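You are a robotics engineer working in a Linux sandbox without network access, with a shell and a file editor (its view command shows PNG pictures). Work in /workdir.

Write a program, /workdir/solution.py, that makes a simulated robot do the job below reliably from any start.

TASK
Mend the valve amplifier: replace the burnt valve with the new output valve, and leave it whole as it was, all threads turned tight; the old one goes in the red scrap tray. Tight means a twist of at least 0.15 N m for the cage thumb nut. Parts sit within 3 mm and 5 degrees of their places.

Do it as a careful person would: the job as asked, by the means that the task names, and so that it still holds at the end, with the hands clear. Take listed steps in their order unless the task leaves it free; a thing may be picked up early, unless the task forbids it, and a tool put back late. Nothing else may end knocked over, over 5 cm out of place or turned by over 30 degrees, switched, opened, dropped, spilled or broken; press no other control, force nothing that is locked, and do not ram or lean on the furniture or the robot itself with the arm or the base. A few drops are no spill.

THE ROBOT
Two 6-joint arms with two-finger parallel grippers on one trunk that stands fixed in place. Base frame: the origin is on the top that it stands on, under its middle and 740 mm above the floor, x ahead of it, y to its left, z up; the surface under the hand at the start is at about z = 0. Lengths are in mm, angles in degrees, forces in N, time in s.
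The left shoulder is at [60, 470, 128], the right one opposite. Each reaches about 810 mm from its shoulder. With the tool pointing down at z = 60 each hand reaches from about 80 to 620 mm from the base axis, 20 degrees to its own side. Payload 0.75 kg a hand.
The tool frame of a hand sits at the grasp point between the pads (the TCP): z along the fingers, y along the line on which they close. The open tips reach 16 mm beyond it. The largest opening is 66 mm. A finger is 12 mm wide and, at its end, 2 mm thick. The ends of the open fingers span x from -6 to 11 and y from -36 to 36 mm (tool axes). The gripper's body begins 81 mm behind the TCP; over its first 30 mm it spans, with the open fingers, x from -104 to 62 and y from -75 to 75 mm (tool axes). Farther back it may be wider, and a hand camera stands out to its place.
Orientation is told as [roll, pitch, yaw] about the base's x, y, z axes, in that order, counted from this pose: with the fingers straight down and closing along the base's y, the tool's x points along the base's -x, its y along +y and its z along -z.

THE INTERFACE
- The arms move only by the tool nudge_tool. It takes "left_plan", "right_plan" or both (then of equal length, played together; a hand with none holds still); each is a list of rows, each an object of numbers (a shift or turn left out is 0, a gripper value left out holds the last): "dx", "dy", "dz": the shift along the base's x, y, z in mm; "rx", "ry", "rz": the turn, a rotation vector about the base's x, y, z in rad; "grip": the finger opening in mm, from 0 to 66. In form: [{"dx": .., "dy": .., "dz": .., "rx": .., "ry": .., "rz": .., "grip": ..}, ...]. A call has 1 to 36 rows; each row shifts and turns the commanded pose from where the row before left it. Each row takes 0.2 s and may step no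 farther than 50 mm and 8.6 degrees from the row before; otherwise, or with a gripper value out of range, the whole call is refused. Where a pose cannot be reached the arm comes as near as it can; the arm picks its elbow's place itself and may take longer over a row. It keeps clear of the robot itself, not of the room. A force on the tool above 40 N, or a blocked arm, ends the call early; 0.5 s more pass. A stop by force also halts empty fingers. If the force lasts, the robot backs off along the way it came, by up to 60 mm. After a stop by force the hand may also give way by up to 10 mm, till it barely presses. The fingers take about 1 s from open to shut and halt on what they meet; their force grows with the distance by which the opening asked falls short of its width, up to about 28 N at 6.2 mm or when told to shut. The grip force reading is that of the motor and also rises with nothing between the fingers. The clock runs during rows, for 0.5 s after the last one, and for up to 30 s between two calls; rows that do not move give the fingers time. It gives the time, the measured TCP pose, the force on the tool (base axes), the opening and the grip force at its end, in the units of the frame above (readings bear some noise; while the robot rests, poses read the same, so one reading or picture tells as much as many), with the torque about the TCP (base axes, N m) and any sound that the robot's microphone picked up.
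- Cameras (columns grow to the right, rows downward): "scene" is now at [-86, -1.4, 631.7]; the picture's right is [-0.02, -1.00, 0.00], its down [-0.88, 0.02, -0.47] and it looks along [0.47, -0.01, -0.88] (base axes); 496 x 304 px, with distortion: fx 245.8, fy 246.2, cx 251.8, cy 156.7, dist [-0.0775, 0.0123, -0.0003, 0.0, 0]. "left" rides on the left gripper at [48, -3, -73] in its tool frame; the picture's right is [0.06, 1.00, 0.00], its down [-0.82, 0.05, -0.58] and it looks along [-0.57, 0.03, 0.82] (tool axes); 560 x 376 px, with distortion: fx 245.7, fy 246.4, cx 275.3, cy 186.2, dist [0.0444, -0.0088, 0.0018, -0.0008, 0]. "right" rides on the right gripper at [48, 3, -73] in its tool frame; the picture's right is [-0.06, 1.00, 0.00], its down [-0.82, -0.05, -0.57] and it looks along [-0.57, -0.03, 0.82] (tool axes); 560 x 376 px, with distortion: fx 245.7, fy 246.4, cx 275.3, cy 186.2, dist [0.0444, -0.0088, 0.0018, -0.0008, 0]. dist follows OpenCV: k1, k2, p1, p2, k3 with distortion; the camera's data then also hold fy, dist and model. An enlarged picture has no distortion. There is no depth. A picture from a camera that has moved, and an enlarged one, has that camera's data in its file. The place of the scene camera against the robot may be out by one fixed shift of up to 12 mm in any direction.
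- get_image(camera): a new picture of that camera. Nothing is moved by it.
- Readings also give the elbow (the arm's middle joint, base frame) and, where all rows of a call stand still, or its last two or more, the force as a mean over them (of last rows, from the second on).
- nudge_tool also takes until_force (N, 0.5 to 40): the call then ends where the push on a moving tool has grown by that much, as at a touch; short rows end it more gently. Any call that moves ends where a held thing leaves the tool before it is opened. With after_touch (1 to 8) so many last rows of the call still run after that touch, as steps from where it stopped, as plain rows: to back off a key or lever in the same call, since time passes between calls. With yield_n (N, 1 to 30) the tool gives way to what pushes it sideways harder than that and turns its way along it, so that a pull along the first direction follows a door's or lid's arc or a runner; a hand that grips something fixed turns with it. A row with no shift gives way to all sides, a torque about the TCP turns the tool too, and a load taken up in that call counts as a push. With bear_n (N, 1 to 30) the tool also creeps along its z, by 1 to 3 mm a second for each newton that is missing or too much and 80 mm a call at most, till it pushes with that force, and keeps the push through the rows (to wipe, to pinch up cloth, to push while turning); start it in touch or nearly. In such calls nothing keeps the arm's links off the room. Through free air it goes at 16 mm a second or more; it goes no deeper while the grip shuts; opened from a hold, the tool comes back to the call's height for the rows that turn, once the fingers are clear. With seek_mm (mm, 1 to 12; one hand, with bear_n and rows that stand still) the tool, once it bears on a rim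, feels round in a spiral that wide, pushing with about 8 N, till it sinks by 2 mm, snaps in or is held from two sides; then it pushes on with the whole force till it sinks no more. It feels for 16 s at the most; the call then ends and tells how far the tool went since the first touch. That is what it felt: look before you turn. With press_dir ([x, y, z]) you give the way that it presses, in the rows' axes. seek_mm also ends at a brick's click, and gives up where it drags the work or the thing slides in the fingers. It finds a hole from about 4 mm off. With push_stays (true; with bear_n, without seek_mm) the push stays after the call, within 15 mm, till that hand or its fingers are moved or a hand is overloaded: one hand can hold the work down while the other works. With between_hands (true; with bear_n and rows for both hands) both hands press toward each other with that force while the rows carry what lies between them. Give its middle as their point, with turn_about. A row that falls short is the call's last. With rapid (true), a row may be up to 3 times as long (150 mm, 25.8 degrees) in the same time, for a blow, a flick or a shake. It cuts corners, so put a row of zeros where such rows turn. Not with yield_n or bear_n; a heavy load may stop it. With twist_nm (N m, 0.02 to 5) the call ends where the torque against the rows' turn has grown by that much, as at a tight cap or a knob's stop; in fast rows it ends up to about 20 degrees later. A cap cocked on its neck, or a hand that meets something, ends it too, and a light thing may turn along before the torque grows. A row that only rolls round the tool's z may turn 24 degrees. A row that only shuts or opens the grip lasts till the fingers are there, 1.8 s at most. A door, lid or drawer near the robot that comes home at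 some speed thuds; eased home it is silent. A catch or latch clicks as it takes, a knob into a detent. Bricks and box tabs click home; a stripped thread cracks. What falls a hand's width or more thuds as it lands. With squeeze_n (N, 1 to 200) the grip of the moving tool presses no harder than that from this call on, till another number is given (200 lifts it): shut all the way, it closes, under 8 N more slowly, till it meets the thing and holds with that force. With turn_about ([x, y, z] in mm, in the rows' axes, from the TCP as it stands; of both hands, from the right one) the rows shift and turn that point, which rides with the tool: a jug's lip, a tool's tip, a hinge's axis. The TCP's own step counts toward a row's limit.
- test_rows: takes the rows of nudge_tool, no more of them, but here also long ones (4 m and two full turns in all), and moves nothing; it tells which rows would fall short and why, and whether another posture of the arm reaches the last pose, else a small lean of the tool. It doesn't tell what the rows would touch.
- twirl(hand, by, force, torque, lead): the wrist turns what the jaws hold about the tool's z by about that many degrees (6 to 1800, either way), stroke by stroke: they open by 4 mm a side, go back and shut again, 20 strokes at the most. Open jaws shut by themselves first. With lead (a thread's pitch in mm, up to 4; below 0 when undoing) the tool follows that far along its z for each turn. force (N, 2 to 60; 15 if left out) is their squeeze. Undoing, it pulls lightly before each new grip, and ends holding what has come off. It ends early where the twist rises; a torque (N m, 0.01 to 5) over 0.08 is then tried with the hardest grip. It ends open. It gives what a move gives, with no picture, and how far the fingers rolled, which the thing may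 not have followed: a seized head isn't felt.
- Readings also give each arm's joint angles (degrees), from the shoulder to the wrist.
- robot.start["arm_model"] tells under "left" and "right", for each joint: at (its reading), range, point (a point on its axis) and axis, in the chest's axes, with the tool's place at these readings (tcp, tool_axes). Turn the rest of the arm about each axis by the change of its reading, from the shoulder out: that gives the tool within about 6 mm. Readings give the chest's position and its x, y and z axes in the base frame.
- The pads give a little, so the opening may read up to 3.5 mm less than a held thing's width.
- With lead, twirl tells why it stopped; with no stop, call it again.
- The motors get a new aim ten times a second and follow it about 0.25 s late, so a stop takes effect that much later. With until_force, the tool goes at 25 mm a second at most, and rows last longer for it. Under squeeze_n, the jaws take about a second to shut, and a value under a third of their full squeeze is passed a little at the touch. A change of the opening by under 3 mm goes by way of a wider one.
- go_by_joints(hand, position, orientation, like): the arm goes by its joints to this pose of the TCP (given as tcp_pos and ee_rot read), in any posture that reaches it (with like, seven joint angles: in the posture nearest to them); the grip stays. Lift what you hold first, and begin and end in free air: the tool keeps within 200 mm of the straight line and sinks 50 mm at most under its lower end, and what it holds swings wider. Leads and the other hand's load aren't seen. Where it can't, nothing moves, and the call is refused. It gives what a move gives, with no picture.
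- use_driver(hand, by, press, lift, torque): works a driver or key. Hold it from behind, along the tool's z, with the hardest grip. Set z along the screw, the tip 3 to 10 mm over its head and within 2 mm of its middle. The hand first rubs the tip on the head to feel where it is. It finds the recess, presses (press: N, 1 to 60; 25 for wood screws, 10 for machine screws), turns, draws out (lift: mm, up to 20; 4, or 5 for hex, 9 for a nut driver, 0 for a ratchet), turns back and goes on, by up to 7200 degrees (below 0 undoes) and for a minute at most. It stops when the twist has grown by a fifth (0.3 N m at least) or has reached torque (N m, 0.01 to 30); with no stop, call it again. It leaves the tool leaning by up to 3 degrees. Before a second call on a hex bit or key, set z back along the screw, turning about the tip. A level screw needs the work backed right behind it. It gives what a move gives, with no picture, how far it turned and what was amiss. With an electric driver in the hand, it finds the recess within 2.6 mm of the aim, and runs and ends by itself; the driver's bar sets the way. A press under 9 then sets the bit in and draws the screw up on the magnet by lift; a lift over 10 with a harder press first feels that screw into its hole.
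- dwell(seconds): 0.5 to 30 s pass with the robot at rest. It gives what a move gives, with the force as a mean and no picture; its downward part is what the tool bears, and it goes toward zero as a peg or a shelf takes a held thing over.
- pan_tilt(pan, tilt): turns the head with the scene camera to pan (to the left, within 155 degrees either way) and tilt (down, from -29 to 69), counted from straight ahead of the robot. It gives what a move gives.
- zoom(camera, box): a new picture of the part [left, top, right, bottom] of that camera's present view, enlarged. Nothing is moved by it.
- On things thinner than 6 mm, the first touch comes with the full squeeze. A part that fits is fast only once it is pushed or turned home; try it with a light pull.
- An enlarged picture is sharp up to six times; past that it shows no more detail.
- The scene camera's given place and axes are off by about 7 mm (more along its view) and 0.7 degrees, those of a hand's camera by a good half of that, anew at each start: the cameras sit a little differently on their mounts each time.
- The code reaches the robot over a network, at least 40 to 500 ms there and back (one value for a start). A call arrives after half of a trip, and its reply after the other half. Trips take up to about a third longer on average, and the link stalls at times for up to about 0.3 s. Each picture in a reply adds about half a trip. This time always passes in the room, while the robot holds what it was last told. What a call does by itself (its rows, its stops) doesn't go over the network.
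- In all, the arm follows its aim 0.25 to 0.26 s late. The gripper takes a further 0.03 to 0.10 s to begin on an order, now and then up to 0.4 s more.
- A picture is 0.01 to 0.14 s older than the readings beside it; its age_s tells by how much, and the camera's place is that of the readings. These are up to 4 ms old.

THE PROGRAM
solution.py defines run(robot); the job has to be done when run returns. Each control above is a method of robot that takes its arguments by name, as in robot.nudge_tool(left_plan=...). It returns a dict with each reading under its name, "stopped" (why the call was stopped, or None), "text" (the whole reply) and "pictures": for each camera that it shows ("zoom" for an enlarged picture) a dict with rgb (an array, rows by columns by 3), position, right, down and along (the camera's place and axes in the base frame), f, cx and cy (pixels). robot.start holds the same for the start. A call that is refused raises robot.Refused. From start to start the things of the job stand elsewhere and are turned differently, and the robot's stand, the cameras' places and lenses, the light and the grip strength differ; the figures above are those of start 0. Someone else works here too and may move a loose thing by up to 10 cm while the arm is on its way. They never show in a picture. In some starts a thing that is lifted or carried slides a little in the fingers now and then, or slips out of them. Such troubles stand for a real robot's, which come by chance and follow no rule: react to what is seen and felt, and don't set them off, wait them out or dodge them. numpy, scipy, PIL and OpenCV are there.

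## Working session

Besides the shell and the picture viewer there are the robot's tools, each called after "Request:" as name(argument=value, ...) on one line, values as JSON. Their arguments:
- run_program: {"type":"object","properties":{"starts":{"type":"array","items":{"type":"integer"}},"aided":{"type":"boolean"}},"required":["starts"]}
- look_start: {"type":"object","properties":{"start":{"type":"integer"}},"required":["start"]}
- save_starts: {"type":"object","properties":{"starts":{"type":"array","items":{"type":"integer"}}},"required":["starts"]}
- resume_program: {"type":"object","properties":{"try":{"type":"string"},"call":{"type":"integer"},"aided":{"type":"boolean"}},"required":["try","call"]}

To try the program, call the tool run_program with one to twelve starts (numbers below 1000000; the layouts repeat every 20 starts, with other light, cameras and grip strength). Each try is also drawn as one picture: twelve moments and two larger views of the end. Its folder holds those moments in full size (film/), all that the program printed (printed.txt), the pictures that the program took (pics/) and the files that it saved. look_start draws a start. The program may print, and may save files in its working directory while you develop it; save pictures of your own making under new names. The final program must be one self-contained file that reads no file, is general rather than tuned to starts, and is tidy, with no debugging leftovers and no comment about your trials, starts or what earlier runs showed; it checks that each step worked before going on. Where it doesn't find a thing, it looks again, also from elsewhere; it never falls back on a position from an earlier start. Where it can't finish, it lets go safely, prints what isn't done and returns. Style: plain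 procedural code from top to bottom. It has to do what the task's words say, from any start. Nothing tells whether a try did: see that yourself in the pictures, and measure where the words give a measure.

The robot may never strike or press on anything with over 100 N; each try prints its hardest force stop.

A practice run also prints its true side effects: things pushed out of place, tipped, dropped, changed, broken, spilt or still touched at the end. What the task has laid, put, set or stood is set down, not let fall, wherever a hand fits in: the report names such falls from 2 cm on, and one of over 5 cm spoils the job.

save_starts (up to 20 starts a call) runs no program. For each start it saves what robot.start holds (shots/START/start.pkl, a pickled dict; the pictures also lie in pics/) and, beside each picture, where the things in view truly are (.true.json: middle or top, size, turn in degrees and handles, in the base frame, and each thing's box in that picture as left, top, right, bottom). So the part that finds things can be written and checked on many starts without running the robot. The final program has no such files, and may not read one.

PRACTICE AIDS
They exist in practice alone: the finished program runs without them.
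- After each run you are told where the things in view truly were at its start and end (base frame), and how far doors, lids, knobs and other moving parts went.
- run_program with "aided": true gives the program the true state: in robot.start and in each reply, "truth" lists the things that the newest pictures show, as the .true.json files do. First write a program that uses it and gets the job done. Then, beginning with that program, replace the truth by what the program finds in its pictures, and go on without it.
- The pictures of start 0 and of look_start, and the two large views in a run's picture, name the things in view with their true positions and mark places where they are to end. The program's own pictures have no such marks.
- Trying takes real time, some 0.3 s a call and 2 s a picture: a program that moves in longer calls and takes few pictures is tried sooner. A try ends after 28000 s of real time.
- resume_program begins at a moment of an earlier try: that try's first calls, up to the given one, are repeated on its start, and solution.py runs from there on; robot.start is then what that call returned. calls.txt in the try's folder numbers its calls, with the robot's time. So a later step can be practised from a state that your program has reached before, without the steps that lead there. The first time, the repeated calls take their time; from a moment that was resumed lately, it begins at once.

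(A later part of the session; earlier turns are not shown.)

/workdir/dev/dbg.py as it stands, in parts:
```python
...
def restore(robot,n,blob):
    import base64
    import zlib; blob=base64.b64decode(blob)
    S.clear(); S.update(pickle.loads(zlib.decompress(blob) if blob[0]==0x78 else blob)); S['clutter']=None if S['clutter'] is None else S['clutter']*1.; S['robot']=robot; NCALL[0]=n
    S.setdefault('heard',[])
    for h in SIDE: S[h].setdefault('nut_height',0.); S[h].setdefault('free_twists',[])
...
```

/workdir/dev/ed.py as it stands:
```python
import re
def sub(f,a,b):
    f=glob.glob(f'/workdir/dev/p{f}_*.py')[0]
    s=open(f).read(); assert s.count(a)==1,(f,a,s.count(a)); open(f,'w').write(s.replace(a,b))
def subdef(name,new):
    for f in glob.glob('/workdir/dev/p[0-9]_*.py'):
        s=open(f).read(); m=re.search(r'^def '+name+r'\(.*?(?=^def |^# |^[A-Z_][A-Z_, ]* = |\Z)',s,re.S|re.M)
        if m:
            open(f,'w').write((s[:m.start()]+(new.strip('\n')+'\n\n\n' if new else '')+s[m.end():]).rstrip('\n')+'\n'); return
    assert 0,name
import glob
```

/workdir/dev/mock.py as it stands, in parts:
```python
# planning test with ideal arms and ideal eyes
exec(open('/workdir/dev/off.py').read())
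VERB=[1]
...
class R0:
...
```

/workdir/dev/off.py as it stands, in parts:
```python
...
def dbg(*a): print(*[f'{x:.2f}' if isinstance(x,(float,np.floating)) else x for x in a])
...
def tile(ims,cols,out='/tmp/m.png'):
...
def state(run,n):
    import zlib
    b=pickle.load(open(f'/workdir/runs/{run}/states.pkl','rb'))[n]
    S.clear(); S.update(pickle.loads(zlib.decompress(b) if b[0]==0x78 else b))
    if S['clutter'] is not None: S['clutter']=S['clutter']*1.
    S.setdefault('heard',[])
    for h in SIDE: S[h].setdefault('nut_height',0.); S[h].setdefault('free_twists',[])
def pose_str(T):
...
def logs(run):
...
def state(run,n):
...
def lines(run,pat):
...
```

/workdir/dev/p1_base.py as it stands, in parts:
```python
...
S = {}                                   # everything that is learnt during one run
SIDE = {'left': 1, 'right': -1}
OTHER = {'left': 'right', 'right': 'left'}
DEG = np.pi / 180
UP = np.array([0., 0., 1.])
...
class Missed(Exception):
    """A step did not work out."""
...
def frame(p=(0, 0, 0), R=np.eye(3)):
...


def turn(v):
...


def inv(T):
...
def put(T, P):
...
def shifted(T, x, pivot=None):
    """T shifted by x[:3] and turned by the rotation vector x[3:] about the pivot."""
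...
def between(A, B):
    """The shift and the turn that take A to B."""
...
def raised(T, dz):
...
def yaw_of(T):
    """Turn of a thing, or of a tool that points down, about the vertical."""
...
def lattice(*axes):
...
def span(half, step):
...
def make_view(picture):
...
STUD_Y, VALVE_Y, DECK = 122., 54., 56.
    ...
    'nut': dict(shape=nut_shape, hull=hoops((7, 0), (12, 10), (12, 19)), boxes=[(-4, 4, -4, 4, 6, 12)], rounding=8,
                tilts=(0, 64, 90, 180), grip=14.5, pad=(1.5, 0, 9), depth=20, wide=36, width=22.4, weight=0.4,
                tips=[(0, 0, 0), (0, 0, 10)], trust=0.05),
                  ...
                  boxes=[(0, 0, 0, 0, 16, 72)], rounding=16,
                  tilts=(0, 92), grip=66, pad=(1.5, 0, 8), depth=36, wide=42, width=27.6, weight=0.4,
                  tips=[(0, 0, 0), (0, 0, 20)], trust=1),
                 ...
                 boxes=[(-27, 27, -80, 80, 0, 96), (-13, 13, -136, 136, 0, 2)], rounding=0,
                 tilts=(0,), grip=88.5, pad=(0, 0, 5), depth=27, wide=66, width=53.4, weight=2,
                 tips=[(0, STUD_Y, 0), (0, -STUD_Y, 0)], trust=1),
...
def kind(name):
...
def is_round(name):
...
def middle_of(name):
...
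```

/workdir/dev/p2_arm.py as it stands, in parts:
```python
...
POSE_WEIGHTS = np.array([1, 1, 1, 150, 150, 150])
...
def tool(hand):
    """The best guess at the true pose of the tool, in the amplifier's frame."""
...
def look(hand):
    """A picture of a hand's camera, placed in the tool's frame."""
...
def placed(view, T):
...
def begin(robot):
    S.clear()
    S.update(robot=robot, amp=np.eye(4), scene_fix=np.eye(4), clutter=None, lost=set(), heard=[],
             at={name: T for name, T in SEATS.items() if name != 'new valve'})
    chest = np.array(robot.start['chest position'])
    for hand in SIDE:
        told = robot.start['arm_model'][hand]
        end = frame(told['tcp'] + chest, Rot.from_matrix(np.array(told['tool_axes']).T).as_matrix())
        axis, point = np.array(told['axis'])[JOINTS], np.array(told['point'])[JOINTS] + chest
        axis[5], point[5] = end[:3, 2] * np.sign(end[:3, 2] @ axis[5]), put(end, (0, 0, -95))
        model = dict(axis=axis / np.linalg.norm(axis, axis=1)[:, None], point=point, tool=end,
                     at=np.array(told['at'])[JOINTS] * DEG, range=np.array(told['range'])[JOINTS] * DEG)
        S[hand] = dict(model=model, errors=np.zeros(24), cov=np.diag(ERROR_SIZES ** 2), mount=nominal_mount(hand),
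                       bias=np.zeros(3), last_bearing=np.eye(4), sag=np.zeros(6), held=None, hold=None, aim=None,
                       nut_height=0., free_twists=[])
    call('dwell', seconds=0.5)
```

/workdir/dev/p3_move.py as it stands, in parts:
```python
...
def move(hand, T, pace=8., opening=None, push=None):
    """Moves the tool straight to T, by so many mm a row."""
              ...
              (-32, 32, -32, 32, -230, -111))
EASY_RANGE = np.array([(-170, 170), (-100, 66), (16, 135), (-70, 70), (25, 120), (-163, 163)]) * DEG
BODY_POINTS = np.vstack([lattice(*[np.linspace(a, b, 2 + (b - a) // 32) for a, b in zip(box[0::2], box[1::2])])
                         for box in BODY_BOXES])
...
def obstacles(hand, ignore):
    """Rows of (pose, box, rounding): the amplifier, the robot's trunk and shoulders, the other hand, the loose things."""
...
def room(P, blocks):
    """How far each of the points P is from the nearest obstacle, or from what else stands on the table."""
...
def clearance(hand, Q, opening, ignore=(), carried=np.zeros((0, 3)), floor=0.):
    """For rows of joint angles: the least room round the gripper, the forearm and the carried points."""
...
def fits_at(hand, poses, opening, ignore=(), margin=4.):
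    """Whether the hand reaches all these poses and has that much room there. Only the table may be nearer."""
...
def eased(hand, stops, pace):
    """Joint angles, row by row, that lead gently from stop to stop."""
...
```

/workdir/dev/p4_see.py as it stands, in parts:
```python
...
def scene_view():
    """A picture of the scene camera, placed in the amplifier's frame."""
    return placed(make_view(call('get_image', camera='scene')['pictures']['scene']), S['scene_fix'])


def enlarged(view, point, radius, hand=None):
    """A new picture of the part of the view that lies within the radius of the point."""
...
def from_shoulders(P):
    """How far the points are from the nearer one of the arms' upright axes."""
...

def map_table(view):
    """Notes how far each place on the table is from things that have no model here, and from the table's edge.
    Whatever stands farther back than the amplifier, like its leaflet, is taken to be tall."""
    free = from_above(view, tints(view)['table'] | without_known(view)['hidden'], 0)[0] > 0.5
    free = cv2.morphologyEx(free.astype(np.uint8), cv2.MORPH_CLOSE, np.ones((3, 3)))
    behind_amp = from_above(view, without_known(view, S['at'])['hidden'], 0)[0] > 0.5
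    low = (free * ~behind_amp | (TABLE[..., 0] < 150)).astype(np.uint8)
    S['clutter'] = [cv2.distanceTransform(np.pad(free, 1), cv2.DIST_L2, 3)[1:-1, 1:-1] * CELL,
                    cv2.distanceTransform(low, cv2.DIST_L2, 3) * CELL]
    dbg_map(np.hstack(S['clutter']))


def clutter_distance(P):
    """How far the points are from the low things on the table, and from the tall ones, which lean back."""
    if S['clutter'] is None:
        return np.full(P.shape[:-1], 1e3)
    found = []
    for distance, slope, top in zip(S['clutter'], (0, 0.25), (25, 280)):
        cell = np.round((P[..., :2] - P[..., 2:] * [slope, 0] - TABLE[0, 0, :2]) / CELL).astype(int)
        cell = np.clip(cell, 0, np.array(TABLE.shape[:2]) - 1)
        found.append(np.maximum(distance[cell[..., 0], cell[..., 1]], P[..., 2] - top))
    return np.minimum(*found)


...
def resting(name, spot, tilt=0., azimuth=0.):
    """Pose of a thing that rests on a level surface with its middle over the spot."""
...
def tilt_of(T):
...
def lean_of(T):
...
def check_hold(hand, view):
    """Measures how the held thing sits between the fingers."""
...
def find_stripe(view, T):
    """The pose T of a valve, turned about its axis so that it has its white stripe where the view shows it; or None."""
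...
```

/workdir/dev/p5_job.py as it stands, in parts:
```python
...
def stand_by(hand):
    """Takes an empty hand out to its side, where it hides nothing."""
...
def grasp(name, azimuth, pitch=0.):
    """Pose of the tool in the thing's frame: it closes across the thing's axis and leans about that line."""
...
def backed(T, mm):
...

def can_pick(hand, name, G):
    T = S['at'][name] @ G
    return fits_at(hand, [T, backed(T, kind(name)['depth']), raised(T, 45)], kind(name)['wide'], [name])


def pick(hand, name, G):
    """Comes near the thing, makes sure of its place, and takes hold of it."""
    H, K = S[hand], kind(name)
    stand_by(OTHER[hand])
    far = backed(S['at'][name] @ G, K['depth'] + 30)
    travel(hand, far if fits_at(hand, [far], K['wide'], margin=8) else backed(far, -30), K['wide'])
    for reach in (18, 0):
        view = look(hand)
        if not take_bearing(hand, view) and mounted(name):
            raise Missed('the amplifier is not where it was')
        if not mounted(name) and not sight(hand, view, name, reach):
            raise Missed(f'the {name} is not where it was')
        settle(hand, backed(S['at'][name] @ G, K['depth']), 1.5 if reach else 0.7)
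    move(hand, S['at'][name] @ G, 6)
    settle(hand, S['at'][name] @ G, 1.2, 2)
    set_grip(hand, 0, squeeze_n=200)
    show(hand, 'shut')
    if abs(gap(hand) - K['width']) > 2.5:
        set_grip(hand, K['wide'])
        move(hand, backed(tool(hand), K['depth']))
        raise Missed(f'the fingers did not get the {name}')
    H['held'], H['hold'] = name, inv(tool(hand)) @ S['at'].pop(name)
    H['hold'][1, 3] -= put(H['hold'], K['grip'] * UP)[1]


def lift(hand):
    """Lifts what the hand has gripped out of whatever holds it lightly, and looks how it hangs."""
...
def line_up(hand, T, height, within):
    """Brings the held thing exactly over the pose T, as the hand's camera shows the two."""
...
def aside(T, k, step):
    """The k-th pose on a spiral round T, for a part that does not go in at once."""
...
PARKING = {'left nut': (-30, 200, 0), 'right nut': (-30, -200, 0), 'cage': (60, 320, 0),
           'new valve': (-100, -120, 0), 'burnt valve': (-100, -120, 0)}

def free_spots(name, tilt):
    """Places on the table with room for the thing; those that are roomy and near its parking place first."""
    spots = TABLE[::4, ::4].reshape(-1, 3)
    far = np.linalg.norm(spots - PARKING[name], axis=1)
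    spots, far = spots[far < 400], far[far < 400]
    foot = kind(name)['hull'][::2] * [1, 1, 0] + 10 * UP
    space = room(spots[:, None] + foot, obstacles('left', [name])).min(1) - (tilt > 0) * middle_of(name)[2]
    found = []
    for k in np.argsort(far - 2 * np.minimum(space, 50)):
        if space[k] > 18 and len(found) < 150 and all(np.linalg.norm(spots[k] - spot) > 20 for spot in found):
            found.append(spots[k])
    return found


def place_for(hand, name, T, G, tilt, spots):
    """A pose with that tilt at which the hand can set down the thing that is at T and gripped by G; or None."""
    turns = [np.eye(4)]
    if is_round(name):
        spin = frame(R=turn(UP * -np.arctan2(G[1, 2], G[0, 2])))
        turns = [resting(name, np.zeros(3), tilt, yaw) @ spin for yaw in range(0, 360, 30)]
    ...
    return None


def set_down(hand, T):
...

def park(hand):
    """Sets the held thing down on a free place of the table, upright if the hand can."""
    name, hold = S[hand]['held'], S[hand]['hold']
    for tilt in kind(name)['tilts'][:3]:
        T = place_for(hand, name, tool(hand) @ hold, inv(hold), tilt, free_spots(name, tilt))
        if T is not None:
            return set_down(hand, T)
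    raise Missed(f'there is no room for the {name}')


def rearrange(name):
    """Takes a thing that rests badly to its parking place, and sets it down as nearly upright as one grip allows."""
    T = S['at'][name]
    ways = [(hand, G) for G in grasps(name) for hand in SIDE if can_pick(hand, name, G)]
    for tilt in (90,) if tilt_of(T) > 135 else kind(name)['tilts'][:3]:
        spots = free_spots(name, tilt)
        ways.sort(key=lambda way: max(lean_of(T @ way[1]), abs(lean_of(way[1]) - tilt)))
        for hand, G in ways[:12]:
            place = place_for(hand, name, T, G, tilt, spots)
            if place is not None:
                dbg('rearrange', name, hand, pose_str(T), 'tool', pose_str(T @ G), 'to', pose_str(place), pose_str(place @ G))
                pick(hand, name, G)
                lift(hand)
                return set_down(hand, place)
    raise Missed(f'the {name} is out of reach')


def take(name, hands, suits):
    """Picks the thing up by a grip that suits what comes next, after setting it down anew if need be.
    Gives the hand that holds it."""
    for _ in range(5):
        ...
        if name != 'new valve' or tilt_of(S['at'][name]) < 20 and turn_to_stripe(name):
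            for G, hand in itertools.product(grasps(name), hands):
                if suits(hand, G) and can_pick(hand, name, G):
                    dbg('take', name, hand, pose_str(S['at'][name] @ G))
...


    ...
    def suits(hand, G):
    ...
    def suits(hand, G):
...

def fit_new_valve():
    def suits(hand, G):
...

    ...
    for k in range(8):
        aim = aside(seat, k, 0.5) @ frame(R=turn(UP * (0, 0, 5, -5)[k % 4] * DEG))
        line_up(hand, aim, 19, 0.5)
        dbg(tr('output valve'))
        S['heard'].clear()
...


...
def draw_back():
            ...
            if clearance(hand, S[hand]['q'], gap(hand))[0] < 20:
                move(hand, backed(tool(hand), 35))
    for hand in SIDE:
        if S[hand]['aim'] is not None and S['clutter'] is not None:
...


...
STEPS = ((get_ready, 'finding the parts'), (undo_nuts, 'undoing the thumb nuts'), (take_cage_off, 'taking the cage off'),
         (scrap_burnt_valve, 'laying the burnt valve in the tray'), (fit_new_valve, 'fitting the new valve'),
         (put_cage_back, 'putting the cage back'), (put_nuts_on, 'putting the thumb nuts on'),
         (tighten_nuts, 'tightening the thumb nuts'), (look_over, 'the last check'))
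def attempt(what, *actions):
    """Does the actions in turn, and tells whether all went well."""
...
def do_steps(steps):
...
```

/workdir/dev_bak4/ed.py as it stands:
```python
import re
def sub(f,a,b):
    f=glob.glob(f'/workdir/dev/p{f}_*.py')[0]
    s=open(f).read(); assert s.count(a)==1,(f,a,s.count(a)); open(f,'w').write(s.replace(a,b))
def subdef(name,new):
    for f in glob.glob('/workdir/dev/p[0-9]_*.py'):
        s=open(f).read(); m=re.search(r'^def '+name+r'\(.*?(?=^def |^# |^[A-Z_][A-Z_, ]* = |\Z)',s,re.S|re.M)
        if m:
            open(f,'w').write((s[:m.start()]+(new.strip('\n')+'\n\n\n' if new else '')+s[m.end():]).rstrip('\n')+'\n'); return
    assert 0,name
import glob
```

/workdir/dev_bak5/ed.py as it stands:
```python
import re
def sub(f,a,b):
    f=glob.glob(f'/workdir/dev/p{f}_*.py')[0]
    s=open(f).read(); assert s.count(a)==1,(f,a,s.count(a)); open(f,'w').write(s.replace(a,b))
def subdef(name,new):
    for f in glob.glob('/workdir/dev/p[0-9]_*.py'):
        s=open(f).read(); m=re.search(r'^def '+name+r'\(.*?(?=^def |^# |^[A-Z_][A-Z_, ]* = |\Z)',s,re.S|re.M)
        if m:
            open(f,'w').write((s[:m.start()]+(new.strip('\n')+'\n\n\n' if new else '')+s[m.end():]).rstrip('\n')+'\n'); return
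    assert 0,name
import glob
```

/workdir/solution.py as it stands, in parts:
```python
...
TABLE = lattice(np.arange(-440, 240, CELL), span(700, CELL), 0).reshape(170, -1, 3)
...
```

```bash
cd /workdir; cat > /tmp/e1.py <<'E'
exec(open('/workdir/dev/ed.py').read())
sub(3,"(16, 135)","(16, 152)")
sub(2,"lost=set(), heard=[],","lost=set(), heard=[], misses=[],")
subdef('grasps','''
def grasps(name, T):
    """Ways to take hold of the thing that rests at T, the upright ones first. The new valve is best taken with its
    stripe toward the camera, and the other things across the row of valves."""
    leans = sorted(span(50, 10), key=abs)
    if not is_round(name):
        return [grasp(name, azimuth, lean) for lean in leans[:7] for azimuth in (-90, 90)]
    if tilt_of(T) > 135:
        return [frame(-7 * UP) @ grasp(name, azimuth, pitch) for pitch in (140, 135) for azimuth in range(0, 360, 20)]
    if tilt_of(T) > 20:
        up = np.degrees(np.arctan2(T[2, 1], T[2, 0]))
        return [grasp(name, up + 90 - 90 * s, s * (tilt_of(T) + lean)) for lean in sorted(span(50, 5), key=abs)
                for s in (1, -1)]
    own, (best, weight) = -yaw_of(T) * name.endswith('nut'), (0, 3) if name == 'new valve' else (90, 20)
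    ways = sorted(lattice(range(-180, 180, 15), leans[:9]), key=lambda w: abs(abs(w[0]) - best) + weight * abs(w[1]))
    return [grasp(name, own + azimuth, lean) for azimuth, lean in ways]
''')
subdef('can_pick','''
def can_pick(hand, name, T):
    """Whether the hand has room to take the thing with its tool at T, and has not missed it twice that way."""
    misses = sum(h == hand and np.linalg.norm(between(T, M) * POSE_WEIGHTS) < 20 for h, M in S['misses'])
    return misses < 2 and fits_at(hand, [T, backed(T, kind(name)['depth']), raised(T, 45)], kind(name)['wide'], [name])
''')
sub(5,'''    stand_by(OTHER[hand])
    far = backed(''','''    S['misses'].append((hand, S['at'][name] @ G))
    stand_by(OTHER[hand])
    far = backed(''')
sub(5,'''    H['held'], H['hold'] = name, inv(tool(hand)) @ S['at'].pop(name)
''','''    S['misses'].pop()
    H['held'], H['hold'] = name, inv(tool(hand)) @ S['at'].pop(name)
''')
subdef('free_spots','''
def free_spots(name, tilt):
    """Places on the table with room for the thing; those that are roomy and near its parking place first."""
    spots = TABLE[::4, ::4].reshape(-1, 3)
    spots = spots[(np.linalg.norm(spots - PARKING[name], axis=1) < 500) & (from_shoulders(spots) > 250)]
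    foot = kind(name)['hull'][::2] * [1, 1, 0] + 10 * UP
    space = room(spots[:, None] + foot, obstacles('left', [name])).min(1) - (tilt > 20) * middle_of(name)[2]
    found = []
    for k in np.argsort(np.linalg.norm(spots - PARKING[name], axis=1) - 2 * np.minimum(space, 50)):
        if space[k] > 18 and all(np.linalg.norm(spots[k] - spot) > 20 + len(found) for spot in found):
            found.append(spots[k])
    return found
''')
subdef('place_for','''
def can_raise(name, T):
    """Whether a hand can take the thing that lies at T from far enough toward its top to stand it up."""
    return any(can_pick(hand, name, T @ G) for G in grasps(name, T) if 44 < lean_of(G) < 56 for hand in SIDE)


def place_for(hand, name, T, G, tilt, spots, suits=lambda there: True):
    """A pose with that tilt at which the hand can set down the thing that is at T and gripped by G; or None."""
    turns, K = [np.eye(4)], kind(name)
    if is_round(name):
        spin = frame(R=turn(UP * -np.arctan2(G[1, 2], G[0, 2])))
        turns = [resting(name, np.zeros(3), tilt, yaw) @ spin for yaw in range(0, 360, 30)]
        turns.sort(key=lambda R: np.linalg.norm(between(T, R)[3:]))
    if put(turns[0] @ G, BODY_POINTS)[:, 2].min() < 4:
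        return None
    for spot, R in itertools.product(spots, turns):
        there = frame(spot) @ R @ G
        if fits_at(hand, [there, raised(there, 40), backed(there, K['depth'] + 5)], K['wide'], [name], 12):
            if suits(frame(spot) @ R):
                return frame(spot) @ R
    return None
''')
subdef('park','''
def park(hand):
    """Sets the held thing down on a free place of the table, upright if the hand can."""
    name, hold = S[hand]['held'], S[hand]['hold']
    for tilt in kind(name)['set_downs']:
        T = place_for(hand, name, tool(hand) @ hold, inv(hold), tilt, free_spots(name, tilt))
        if T is not None:
            return set_down(hand, T)
    raise Missed(f'there is no room for the {name}')
''')
subdef('rearrange','''
def rearrange(name):
    """Takes a thing that rests badly to a free place, and stands it up there. If one grip does not allow that, it is
    laid so that the next one does."""
    T = S['at'][name]
    ways = [(hand, G) for G in grasps(name, T) for hand in SIDE if can_pick(hand, name, T @ G)]
    for tilt in kind(name)['set_downs']:
        def lean(way):
            return max(lean_of(T @ way[1]), abs(lean_of(way[1]) - tilt) - 12 * (tilt == 0))

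        spots = free_spots(name, tilt)[:25]
        for hand, G in [way for way in sorted(ways, key=lean) if lean(way) < 52][:8]:
            place = place_for(hand, name, T, G, tilt, spots, lambda there: tilt < 20 or can_raise(name, there))
            if place is not None:
                dbg('rearrange', name, hand, pose_str(T), 'tool', pose_str(T @ G), 'to', tilt, pose_str(place), pose_str(place @ G))
                pick(hand, name, G)
                lift(hand)
                return set_down(hand, place)
    raise Missed(f'the {name} is out of reach')
''')
sub(5,'''            for G, hand in itertools.product(grasps(name), hands):
                if suits(hand, G) and can_pick(hand, name, G):''','''            for G, hand in itertools.product(grasps(name, S['at'][name]), hands):
                if suits(hand, G) and can_pick(hand, name, S['at'][name] @ G):''')
sub(1,"tilts=(0, 64, 90, 180), grip","tilts=(0, 64, 90, 180), set_downs=(0, 12, 64, 90, 100), grip")
sub(1,"tilts=(0, 92), grip","tilts=(0, 92), set_downs=(0, 92), grip")
sub(1,"tilts=(0,), grip","tilts=(0,), set_downs=(0,), grip")
# ---- stripe in the hand
sub(5,'''def fit_new_valve():''','''def check_stripe(hand):
    """Measures how the held valve has turned about its axis, if the hand's camera sees its stripe."""
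    hold = S[hand]['hold']
    T = find_stripe(enlarged(look(hand), put(hold, 25 * UP), 30, hand), hold)
    dbg('in hand', T is not None and between(hold, T)[3:] / DEG)
    if T is not None and np.linalg.norm(between(hold, T)[3:]) < 35 * DEG:
        S[hand]['hold'] = T


def fit_new_valve():''')
sub(5,'''        aim = aside(seat, k, 0.5) @ frame(R=turn(UP * (0, 0, 5, -5)[k % 4] * DEG))
        line_up(hand, aim, 19, 0.5)
''','''        aim = aside(seat, k, 0.5) @ frame(R=turn(UP * (0, 0, 4, -4, 0, 8, -8, 0)[k] * DEG))
        check_hold(hand, look(hand))
        check_stripe(hand)
        line_up(hand, aim, 19, 0.5)
''')
sub(5,'''                move(hand, backed(tool(hand), 35))
    for hand''','''                any(attempt('drawing back', lambda: move(hand, T)) for T in (backed(tool(hand), 35), raised(tool(hand), 35)))
    for hand''')
E
python3 /tmp/e1.py
sed -i "s/S.setdefault('heard',\[\])/S.setdefault('heard',[]); S.setdefault('misses',[])/" dev/dbg.py dev/off.py
python3 - <<'E'
import re
for f in ('/workdir/dev/off.py',):
    s=open(f).read()
    s=s.replace("if S['clutter'] is not None: S['clutter']=S['clutter']*1.","fix_clutter()")
    s+='''
def fix_clutter():
    c=S['clutter']
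    if c is None: return
    c=np.array(c)*1.
    if c.ndim==2:
        c=np.vstack([c,np.zeros((15,c.shape[1]))]); t=np.maximum(np.maximum(190-TABLE[...,0],np.abs(TABLE[...,1])-280),0); c=np.array([c,t])
    S['clutter']=c
'''
    open(f,'w').write(s)
s=open('/workdir/dev/dbg.py').read()
s=s.replace("S['clutter']=None if S['clutter'] is None else S['clutter']*1.;","fix_clutter();")
s+='''
def fix_clutter():
    c=S['clutter']
    if c is None: return
    c=np.array(c)*1.
    if c.ndim==2:
        c=np.vstack([c,np.zeros((15,c.shape[1]))]); t=np.maximum(np.maximum(190-TABLE[...,0],np.abs(TABLE[...,1])-280),0); c=np.array([c,t])
    S['clutter']=c
'''
open('/workdir/dev/dbg.py','w').write(s)
E
rm -f /tmp/m.png; cat > /tmp/a.py <<'E'
exec(open('/workdir/dev/off.py').read())
ims=[]
def dbg_map(m): ims.append(np.clip(m[::-1,::-1]*2+60*(m[::-1,::-1]>0),0,255).astype(np.uint8))
for run,n in (('024_start18',9),('024_start2',252),('024_start9',160),('024_start7',150)):
    L=logs(run)[0]; state(run,n+8)
    view=placed(make_view(L[n-1][2]['pictures']['scene']),S['scene_fix'])
    map_table(view)
tile(ims,2)
E
python3 /tmp/a.py
```

```text
(no output)
```

View /tmp/m.png

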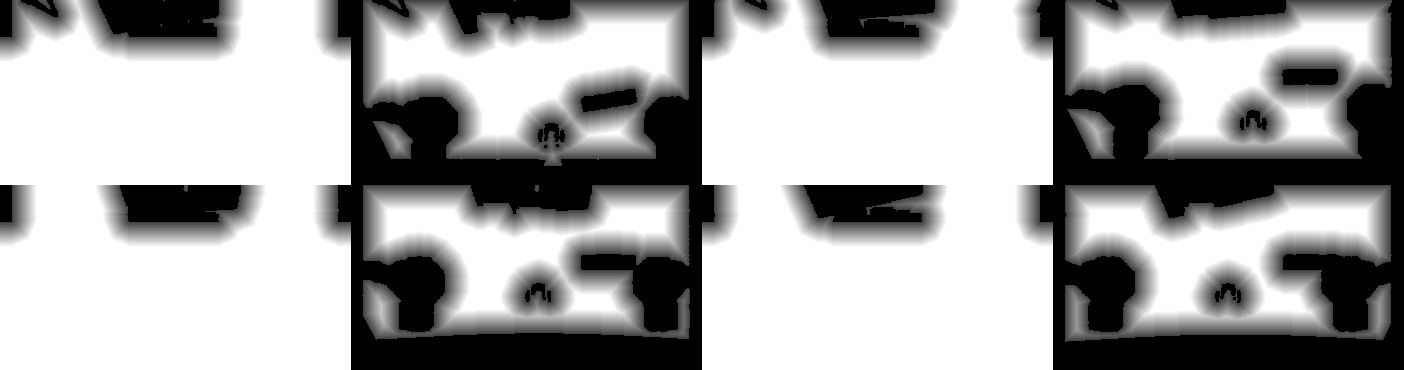

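```bash
cd /workdir; cat >> dev/mock.py <<'E'
def search(v,name,hand=None):
    S['lost'].discard(name)
    if name in S['at'] and is_round(name):
        T=S['at'][name]; t=tilt_of(T); best=min(kind(name)['tilts'],key=lambda a:abs(a-t))
        if abs(best-t)>3:
            ax=np.cross(UP,T[:3,2]); ax/=np.linalg.norm(ax); m=put(T,middle_of(name))
            T=shifted(T,np.r_[0,0,0,ax*(best-t)*DEG],m); T[2,3]-=put(T,kind(name)['hull'])[:,2].min(); S['at'][name]=T
    return name in S['at']
def check_stripe(h): pass
_src=open('/workdir/dev/p4_see.py').read()
exec(_src[_src.index('def map_table'):_src.index('def clutter_distance')].replace('def map_table','def real_map'))
def from_run(run,n=None):
    L=logs(run)[0]
    n=n or [k for k,l in lines(run,'STEP undoing')][0]
    m=[i+1 for i,(nm,a,r) in enumerate(L[:n]) if nm=='get_image' and a['camera']=='scene'][-1]
    state(run,n); S['robot']=R0
    real_map(placed(make_view(L[m-1][2]['pictures']['scene']),S['scene_fix']))
E
cat > /tmp/a.py <<'E'
exec(open('/workdir/dev/mock.py').read())
for run in sys.argv[1:]:
    print('=====',run); t=time.time()
    from_run(run); do_steps(STEPS[1:]); print(time.time()-t)
E
(python3 /tmp/a.py 024_start18 024_start15 024_start7 024_start9 > /tmp/o1 2>&1 &  python3 /tmp/a.py 024_start1 024_start2 024_start3 024_start13 > /tmp/o2 2>&1; wait); grep -v "STEP\|twists\|^above\|^valve" /tmp/o1 /tmp/o2 -h | cut -c1-300
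```

```text
===== 024_start18
take cage left [  0.    0.  149.5] tilt [0. 0.] yaw -90.0
take burnt valve right [  0.    -4.15 130.  ] tilt [20.  0.] yaw -90.0

rearrange new valve left [-141.15 -203.89   17.54] tilt [87.1  14.12] yaw 99.2 tool [-151.16 -142.25   22.86] tilt [14.81  2.4 ] yaw -80.8 to 92 [-98.78 -17.49  17.64] tilt [44.02 76.2 ] yaw 150.0 [-152.89   13.75   22.69] tilt [ 7.38 12.78] yaw -30.0
rearrange new valve left [-98.78 -17.49  17.64] tilt [44.02 76.2 ] yaw 150.0 tool [-161.35   18.64   20.5 ] tilt [-20.   -34.64] yaw 150.0 to 0 [-152. -156.    0.] tilt [0. 0.] yaw 180.0 [-146.62 -156.     72.11] tilt [ 0. 52.] yaw 180.0
take new valve left [-153.5 -156.    74. ] tilt [-0. -0.] yaw 180.0

take cage left [ 72.  340.   93.5] tilt [-0. -0.] yaw -90.0
take left nut left [ -8.  210.5  23.5] tilt [-0. -0.] yaw -90.0


take right nut right [ -24.  -205.5   23.5] tilt [ 0. -0.] yaw -90.0


The amplifier is mended.
32.11743211746216
===== 024_start15
take cage left [  0.    0.  149.5] tilt [0. 0.] yaw -90.0
take burnt valve right [  0.     0.09 131.14] tilt [10. -0.] yaw 90.0

take new valve left [-88.09 -10.25  73.91] tilt [ 0.35 -0.26] yaw 0.0

take cage left [136.  484.   93.5] tilt [ 0. -0.] yaw -90.0
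take left nut left [-104.   114.5   23.5] tilt [-0.  0.] yaw -90.0


take right nut right [-104.39 -237.45   23.5 ] tilt [0. 0.] yaw -105.0


The amplifier is mended.
21.53177261352539
===== 024_start7
take cage left [  0.    0.  149.5] tilt [0. 0.] yaw -90.0
take burnt valve right [  0.     2.87 130.62] tilt [-10.   0.] yaw 90.0

take new valve right [-110.32 -136.     73.89] tilt [-0.26 -0.45] yaw -0.0

take cage left [120.  340.   93.5] tilt [-0. -0.] yaw -90.0
take left nut left [-24.  210.5  23.5] tilt [-0. -0.] yaw -90.0


take right nut right [ -88.  -202.5   23.5] tilt [0. 0.] yaw 90.0


The amplifier is mended.
17.510531902313232
===== 024_start9
take cage left [  0.    0.  149.5] tilt [0. 0.] yaw -90.0
take burnt valve right [  0.     0.09 131.14] tilt [10. -0.] yaw 90.0

take new valve left [-109.76   65.58   73.89] tilt [ 0.45 -0.2 ] yaw 0.0

take cage left [168.  388.   93.5] tilt [-0. -0.] yaw -90.0
take left nut left [-88.  162.5  23.5] tilt [-0. -0.] yaw -90.0


take right nut right [ -87.61 -186.55   23.5 ] tilt [0. 0.] yaw 75.0


The amplifier is mended.
20.31611919403076
===== 024_start1
take cage left [  0.    0.  149.5] tilt [0. 0.] yaw -90.0
take burnt valve right [  0.    -2.87 130.62] tilt [10.  0.] yaw -90.0

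take new valve left [-136.93   61.51   73.92] tilt [ 0.16 -0.47] yaw 0.0

take cage left [ 56.  340.   93.5] tilt [-0. -0.] yaw -90.0
take left nut left [-24.  210.5  23.5] tilt [-0. -0.] yaw -90.0


take right nut right [ -88.  -186.5   23.5] tilt [ 0. -0.] yaw 90.0


The amplifier is mended.
18.46336603164673
===== 024_start2
take cage left [  0.    0.  149.5] tilt [0. 0.] yaw -90.0
take burnt valve right [  0.    -2.87 130.62] tilt [10.  0.] yaw -90.0

take new valve left [-159.06   38.44   73.89] tilt [0.5  0.09] yaw -0.0

take cage left [136.  388.   93.5] tilt [ 0. -0.] yaw -90.0
take left nut left [ 72.  213.5  23.5] tilt [-0. -0.] yaw 90.0


take right nut right [ -88.  -186.5   23.5] tilt [ 0. -0.] yaw 90.0


The amplifier is mended.
14.653916358947754
===== 024_start3
take cage left [  0.    0.  149.5] tilt [0. 0.] yaw -90.0
take burnt valve right [  0.   -1.5 131. ] tilt [0. 0.] yaw -90.0

take new valve right [-137.    -41.68   73.88] tilt [ 0.04 -0.42] yaw 0.0

take cage left [ 56.  340.   93.5] tilt [-0. -0.] yaw -90.0
take left nut left [-24.  210.5  23.5] tilt [-0. -0.] yaw -90.0


take right nut right [ -88.  -189.5   23.5] tilt [ 0. -0.] yaw -90.0


The amplifier is mended.
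15.546479940414429
===== 024_start13
take cage left [  0.    0.  149.5] tilt [0. 0.] yaw -90.0
take burnt valve right [  0.    -4.15 130.  ] tilt [20.  0.] yaw -90.0

take new valve left [-136.6  -214.67   74.09] tilt [ -2.82 -10.18] yaw -15.0

take cage left [ 88.  340.   93.5] tilt [-0. -0.] yaw -90.0
take left nut left [ 24.  210.5  23.5] tilt [-0. -0.] yaw -90.0


take right nut right [ -24.  -189.5   23.5] tilt [ 0. -0.] yaw -90.0


The amplifier is mended.
24.662115573883057
```

```bash
cd /workdir; cat > /tmp/a.py <<'E'
exec(open('/workdir/dev/mock.py').read())
import copy
VERB[0]=0
rng=np.random.default_rng(int(sys.argv[1]))
for run in sys.argv[2:]:
    from_run(run); do_steps(STEPS[1:4]); S.pop('robot'); base=copy.deepcopy(S)
    for k in range(10):
        S.clear(); S.update(copy.deepcopy(base)); S['robot']=R0
        name=('new valve','right nut')[k%2]; tilt=92 if k%2==0 else rng.choice([64,90,90,180])
        while 1:
            spot=np.r_[rng.uniform(-230,100),rng.uniform(-350,300),0]
            if name!='new valve' and rng.random()<.25: spot=np.r_[rng.uniform(-25,60),rng.uniform(-140,140),DECK]
            T=resting(name,spot,tilt,rng.uniform(0,360))
            if room(put(T,kind(name)['hull'])+2*UP,obstacles('left',[name])).min()>1 and from_shoulders(spot)>150: break
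        S['at'][name]=T; n=[0]; _r=globals().setdefault('_r0',rearrange)
        def rearrange(nm): n[0]+=1; _r(nm)
        t=time.time()
        try:
            if name=='new valve': fit_new_valve()
            else: take(name,['right'],lambda _,G: lean_of(G)<5)
            res='ok'
        except Missed as e: res=str(e)
        print(run,name,tilt,spot.round(),'base',put(S['amp'],spot).round()[:2],'axis',T[:2,2].round(1),'room',room(put(T,kind(name)['hull'])*[1,1,0]+(spot[2]+10)*UP,obstacles('left',[name])).min().round(),n[0],res,round(time.time()-t),flush=True)
E
(timeout 560 python3 /tmp/a.py 1 024_start18 024_start15 024_start3 > /tmp/o1 2>&1 &  timeout 560 python3 /tmp/a.py 2 024_start1 024_start7 024_start13 > /tmp/o2 2>&1; wait); cat /tmp/o1 /tmp/o2 | cut -c1-300
```

```text
The amplifier is mended.
024_start18 new valve 92 [-61. 268.   0.] base [190. 354.] axis [0.6 0.8] room 47.0 1 the new valve is out of reach 0
024_start18 right nut 180 [-127.  -75.    0.] base [120.  12.] axis [-0.  0.] room 36.0 1 the right nut is out of reach 1
024_start18 new valve 92 [ -49. -332.    0.] base [ 196. -246.] axis [ 0. -1.] room 4.0 1 the new valve is out of reach 0
024_start18 right nut 180 [-143.  138.    0.] base [106. 225.] axis [-0.  0.] room 95.0 2 ok 13
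024_start18 new valve 92 [ 52. 210.   0.] base [302. 295.] axis [ 0.7 -0.7] room 8.0 1 the new valve is out of reach 0
024_start18 right nut 90 [29. 85. 56.] base [278. 171.] axis [ 1.  -0.2] room 11.0 1 the right nut is out of reach 1
024_start18 new valve 92 [-180.  -37.    0.] base [67. 51.] axis [ 0.8 -0.6] room 11.0 1 ok 14
024_start18 right nut 90 [ 32. 117.  56.] base [282. 202.] axis [ 0.5 -0.9] room 11.0 1 the right nut does not come away 1
024_start18 new valve 92 [-209.  187.    0.] base [ 41. 274.] axis [0.5 0.9] room 46.0 2 ok 11
024_start18 right nut 64 [   9. -138.   56.] base [255. -53.] axis [-0.1  0.9] room 3.0 1 the right nut does not come away 3
The amplifier is mended.
024_start15 new valve 92 [ -91. -281.    0.] base [  63. -181.] axis [-0.7 -0.7] room 12.0 2 ok 7
024_start15 right nut 90 [-145. -302.    0.] base [   9. -203.] axis [ 0.1 -1. ] room 45.0 2 ok 5
024_start15 new valve 92 [-91.  82.   0.] base [ 61. 182.] axis [-1.   0.3] room 3.0 1 the new valve is out of reach 1
024_start15 right nut 64 [ -65. -300.    0.] base [  90. -200.] axis [0.2 0.9] room 11.0 1 the right nut is out of reach 1
024_start15 new valve 92 [-133.  150.    0.] base [ 19. 249.] axis [-1.  -0.2] room 10.0 1 ok 4
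024_start15 right nut 90 [-100. -199.    0.] base [ 54. -99.] axis [-0.8  0.6] room 45.0 2 ok 9
024_start15 new valve 92 [ -58. -149.    0.] base [ 96. -49.] axis [-0.8  0.6] room 4.0 1 the new valve is out of reach 1
024_start15 right nut 90 [-224.  -29.    0.] base [-71.  70.] axis [-0.2  1. ] room 27.0 1 ok 21
024_start15 new valve 92 [-30. 174.   0.] base [122. 274.] axis [-0.7 -0.7] room 5.0 1 the new valve is out of reach 1
024_start15 right nut 180 [-188. -205.    0.] base [ -34. -106.] axis [-0.  0.] room 36.0 2 ok 9
The amplifier is mended.
024_start3 new valve 92 [  28. -187.    0.] base [ 276. -148.] axis [0.9 0.5] room 4.0 1 the new valve is out of reach 1
024_start3 right nut 180 [-52. 153.   0.] base [200. 193.] axis [-0. -0.] room 4.0 2 ok 8
024_start3 new valve 92 [-219. -229.    0.] base [  28. -187.] axis [-0.5 -0.9] room 88.0 2 ok 6
024_start3 right nut 180 [ -62. -256.    0.] base [ 185. -216.] axis [-0.  0.] room 8.0 2 ok 11
024_start3 new valve 92 [-186. -320.    0.] base [  60. -279.] axis [0.5 0.9] room 57.0 1 ok 4
024_start3 right nut 90 [-223. -273.    0.] base [  24. -231.] axis [0.8 0.6] room 99.0 1 ok 3
024_start3 new valve 92 [-135. -286.    0.] base [ 111. -246.] axis [-0.1 -1. ] room 55.0 2 ok 5
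024_start3 right nut 64 [ -7. -24.  56.] base [243.  15.] axis [-0.9  0.2] room 5.0 1 the right nut is out of reach 1
024_start3 new valve 92 [-222. -307.    0.] base [  24. -265.] axis [ 1.  -0.2] room 73.0 2 ok 5
024_start3 right nut 90 [-175. -170.    0.] base [  73. -128.] axis [-0.9 -0.4] room 34.0 1 ok 3
The amplifier is mended.
024_start1 new valve 92 [-144. -156.    0.] base [ 113. -100.] axis [ 0.4 -0.9] room 17.0 1 ok 4
024_start1 right nut 90 [-90.  62.   0.] base [167. 117.] axis [-0.4 -0.9] room 17.0 1 the right nut is out of reach 1
024_start1 new valve 92 [-101. -228.    0.] base [ 156. -173.] axis [-0.6  0.8] room 7.0 1 the new valve is out of reach 1
024_start1 right nut 64 [-61. 229.   0.] base [196. 285.] axis [-0.4  0.8] room 17.0 2 ok 8
024_start1 new valve 92 [-195. -282.    0.] base [  62. -226.] axis [0.3 1. ] room 89.0 1 ok 8
024_start1 right nut 90 [-60.  36.   0.] base [198.  91.] axis [-0.9  0.4] room 12.0 1 the right nut is out of reach 1
024_start1 new valve 92 [ -57. -209.    0.] base [ 200. -154.] axis [0.8 0.6] room 5.0 1 the new valve is out of reach 1
024_start1 right nut 180 [-217.  106.    0.] base [ 40. 162.] axis [ 0. -0.] room 63.0 1 the right nut is out of reach 8
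024_start1 new valve 92 [-165. -238.    0.] base [  92. -183.] axis [0.4 0.9] room 41.0 1 ok 7
024_start1 right nut 180 [-193. -337.    0.] base [  64. -281.] axis [0. 0.] room 55.0 2 ok 11
The amplifier is mended.
024_start7 new valve 92 [-64. 259.   0.] base [ 88. 256.] axis [ 0. -1.] room 15.0 2 the left hand finds no clear way 11
024_start7 right nut 90 [-155.   98.    0.] base [-4. 94.] axis [1.  0.3] room 28.0 1 the right nut is out of reach 1
024_start7 new valve 92 [-132.  253.    0.] base [ 20. 249.] axis [ 0.2 -1. ] room 75.0 1 ok 14
024_start7 right nut 64 [-211.  288.    0.] base [-59. 285.] axis [-0.4  0.8] room 80.0 1 the left hand finds no clear way 14
024_start7 new valve 92 [-214.  -97.    0.] base [ -63. -100.] axis [-0.7  0.7] room 43.0 1 the new valve is out of reach 1
024_start7 right nut 64 [ -7. -17.  56.] base [144. -21.] axis [-0.3  0.9] room 11.0 1 the right nut does not come away 4
024_start7 new valve 92 [ 68. 214.   0.] base [220. 209.] axis [ 0.3 -1. ] room 20.0 1 the new valve is out of reach 1
024_start7 right nut 90 [-83. 173.   0.] base [ 69. 169.] axis [-1.  -0.3] room 40.0 1 the left hand finds no clear way 12
024_start7 new valve 92 [-30. 279.   0.] base [122. 275.] axis [1.  0.3] room 38.0 2 the left hand finds no clear way 14
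024_start7 right nut 64 [-25. 114.  56.] base [127. 110.] axis [-0.4 -0.8] room 11.0 1 the right nut does not come away 6
The amplifier is mended.
024_start13 new valve 92 [-162. -182.    0.] base [ 83. -80.] axis [-1.   0.2] room 21.0 2 ok 6
024_start13 right nut 90 [-75.  33.   0.] base [168. 136.] axis [-0.4 -0.9] room 18.0 1 the right nut is out of reach 1
024_start13 new valve 92 [-101.   20.    0.] base [142. 123.] axis [ 1.  -0.2] room 7.0 2 ok 14
024_start13 right nut 180 [-144.  -75.    0.] base [100.  27.] axis [-0. -0.] room 37.0 2 ok 9
024_start13 new valve 92 [-165. -307.    0.] base [  82. -205.] axis [ 0.5 -0.9] room 92.0 2 ok 5
024_start13 right nut 90 [-225.  163.    0.] base [ 16. 265.] axis [ 0.8 -0.5] room 96.0 1 ok 9
024_start13 new valve 92 [-141.  115.    0.] base [101. 217.] axis [0.1 1. ] room 87.0 2 ok 10
024_start13 right nut 180 [ 34. -61.  56.] base [278.  44.] axis [-0.  0.] room 7.0 1 the right nut is out of reach 1
024_start13 new valve 92 [-113. -226.    0.] base [ 133. -123.] axis [-1.   0.2] room 27.0 2 ok 6
024_start13 right nut 90 [-116.   86.    0.] base [126. 189.] axis [-0.1  1. ] room 68.0 2 ok 9
```

```bash
cd /workdir; cat > /tmp/e1.py <<'E'
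exec(open('/workdir/dev/ed.py').read())
sub(5,"for pitch in (140, 135) for azimuth in range(0, 360, 20)]","for pitch in (180, 160, 140, 135)\n                for azimuth in range(0, 360, 20)]")
sub(5,"if 44 < lean_of(G) < 56 for hand in SIDE)","if lean_of(G) < tilt_of(T) - 35 for hand in SIDE)")
sub(1,"set_downs=(0, 12, 64, 90, 100)","set_downs=(0, 12, 64, 90, 100, 180)")
E
python3 /tmp/e1.py
cat > /tmp/a.py <<'E'
exec(open('/workdir/dev/mock.py').read())
import copy,traceback
VERB[0]=0
from_run('024_start7'); do_steps(STEPS[1:4]); S.pop('robot'); base=copy.deepcopy(S)
VERB[0]=2
for name,tilt,spot,ax in (('new valve',92,(-30,279,0),(1,.3)),('right nut',90,(-83,173,0),(-1,-.3))):
    S.clear(); S.update(copy.deepcopy(base)); S['robot']=R0
    S['at'][name]=resting(name,np.array(spot,float),tilt,np.degrees(np.arctan2(ax[1],ax[0])))
    try:
        if name=='new valve': fit_new_valve()
        else: take(name,['right'],lambda _,G: lean_of(G)<5)
    except Missed as e:
        tb=e.__traceback__
        while tb.tb_next: print(tb.tb_frame.f_code.co_name,end=' '); tb=tb.tb_next
        f=tb.tb_frame.f_locals; print(e)
        print(pose_str(f['start']),pose_str(f['T']),f['stops'][:2]/DEG,f['ends'],len(f['stops']),f['_'])
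        Q=eased('left',f['stops'][:2],18); print(clearance('left',Q,f['wide'],carried=f['carried']).round())
        print(np.isinf(f['cost'][0]).sum(),np.isinf(f['cost'][1]).sum())
E
python3 /tmp/a.py
```

```text
The amplifier is mended.
rearrange new valve left [-71.16 266.65  17.64] tilt [ 25.29 -84.29] yaw 16.7 tool [ -8.07 285.58  23.48] tilt [-2.87  9.58] yaw -163.3 to 92 [-189.22  142.51   17.64] tilt [ 44.   -76.21] yaw 30.0 [-132.17  175.45   23.48] tilt [-5.    8.66] yaw -150.0
travel left 0 [[3.0, 289.0, 88.0]] ends [70.56 43.68]
travel left 5 [[-62.0, 245.0, 43.0], [-132.0, 175.0, 43.0]] ends [18. 20.]
travel left 0 [[118.0, 344.0, 260.0]] ends [22.44 70.56]
rearrange new valve left [-189.22  142.51   17.64] tilt [ 44.   -76.21] yaw 30.0 tool [-128.64  177.49   22.43] tilt [-20.    34.64] yaw -150.0 to 0 [-216. -124.    0.] tilt [0. 0.] yaw -30.0 [-222.26 -120.39   69.74] tilt [-26.   -45.03] yaw 150.0
travel left 0 [[-92.0, 199.0, 73.0]] ends [70.56 36.97]
travel left 206 [[-212.0, 174.0, 90.0], [-282.0, 104.0, 125.0], [-292.0, -50.0, 125.0], [-222.0, -120.0, 90.0]] ends [18. 20.]
<module> fit_new_valve take survey stand_by the left hand finds no clear way
[-250.24 -104.23   94.99] tilt [-26.   -45.03] yaw 150.0 [117.94 344.19 260.  ] tilt [0. 0.] yaw -59.9 [[120.98  56.85  39.39 -56.18  87.9  -84.58]
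 [ 32.9  -21.26 105.82  -4.32  96.32 -26.54]] [20.16 70.56] 73 72
[ 20.  17.  14.  10.   7.   9.   6.  -4. -12. -19. -20. -27. -39. -52. -50. -33. -13.   4.  22.  37.  52.  60.  67.  69.  74.  69.  61.  50.  42.  34.  31.  27.  33.  34.  36.  42.  49.  57.  53.  55.  60.  61.  61.
  61.  61.  62.  66.  67.  69.  71.  71.]
72 1
rearrange right nut left [-73.9  175.73  12.  ] tilt [ 25.86 -86.2 ] yaw -163.3 tool [-94.9  169.43  17.3 ] tilt [ 12.93 -43.1 ] yaw -163.3 to 0 [-184. -140.    0.] tilt [0. 0.] yaw -30.0 [-188.59 -137.35   21.92] tilt [-22.5  -38.97] yaw -30.0
travel left 29 [[-59.0, 229.0, 260.0], [-129.0, 159.0, 53.0]] ends [70.56 13.88]
travel left 82 [[-165.0, 169.0, 77.0], [-292.0, -10.0, 77.0], [-189.0, -137.0, 42.0]] ends [13.15 14.89]
<module> take survey stand_by the left hand finds no clear way
[-203.9  -128.51   39.6 ] tilt [-22.5  -38.97] yaw -30.0 [117.94 344.19 260.  ] tilt [0. 0.] yaw -59.9 [[114.22  59.26  41.75 -49.95  79.29  93.78]
 [ 32.9  -21.26 105.82  -4.32  96.32 -26.54]] [14.17 70.56] 70 69
[ 14.  12.  10.   9.   9.   6.  -3. -15. -27. -40. -54. -60. -48. -31. -15.  -1. -14.   0.  -8.   4.  22.  37.  44.  46.  46.  50.  42.  31.  35.  31.  34.  36.  38.  38.  39.  42.  45.  47.  49.  51.  55.  56.  57.
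  59.  60.  60.  62.  63.  69.  69.  71.  71.]
69 1
```

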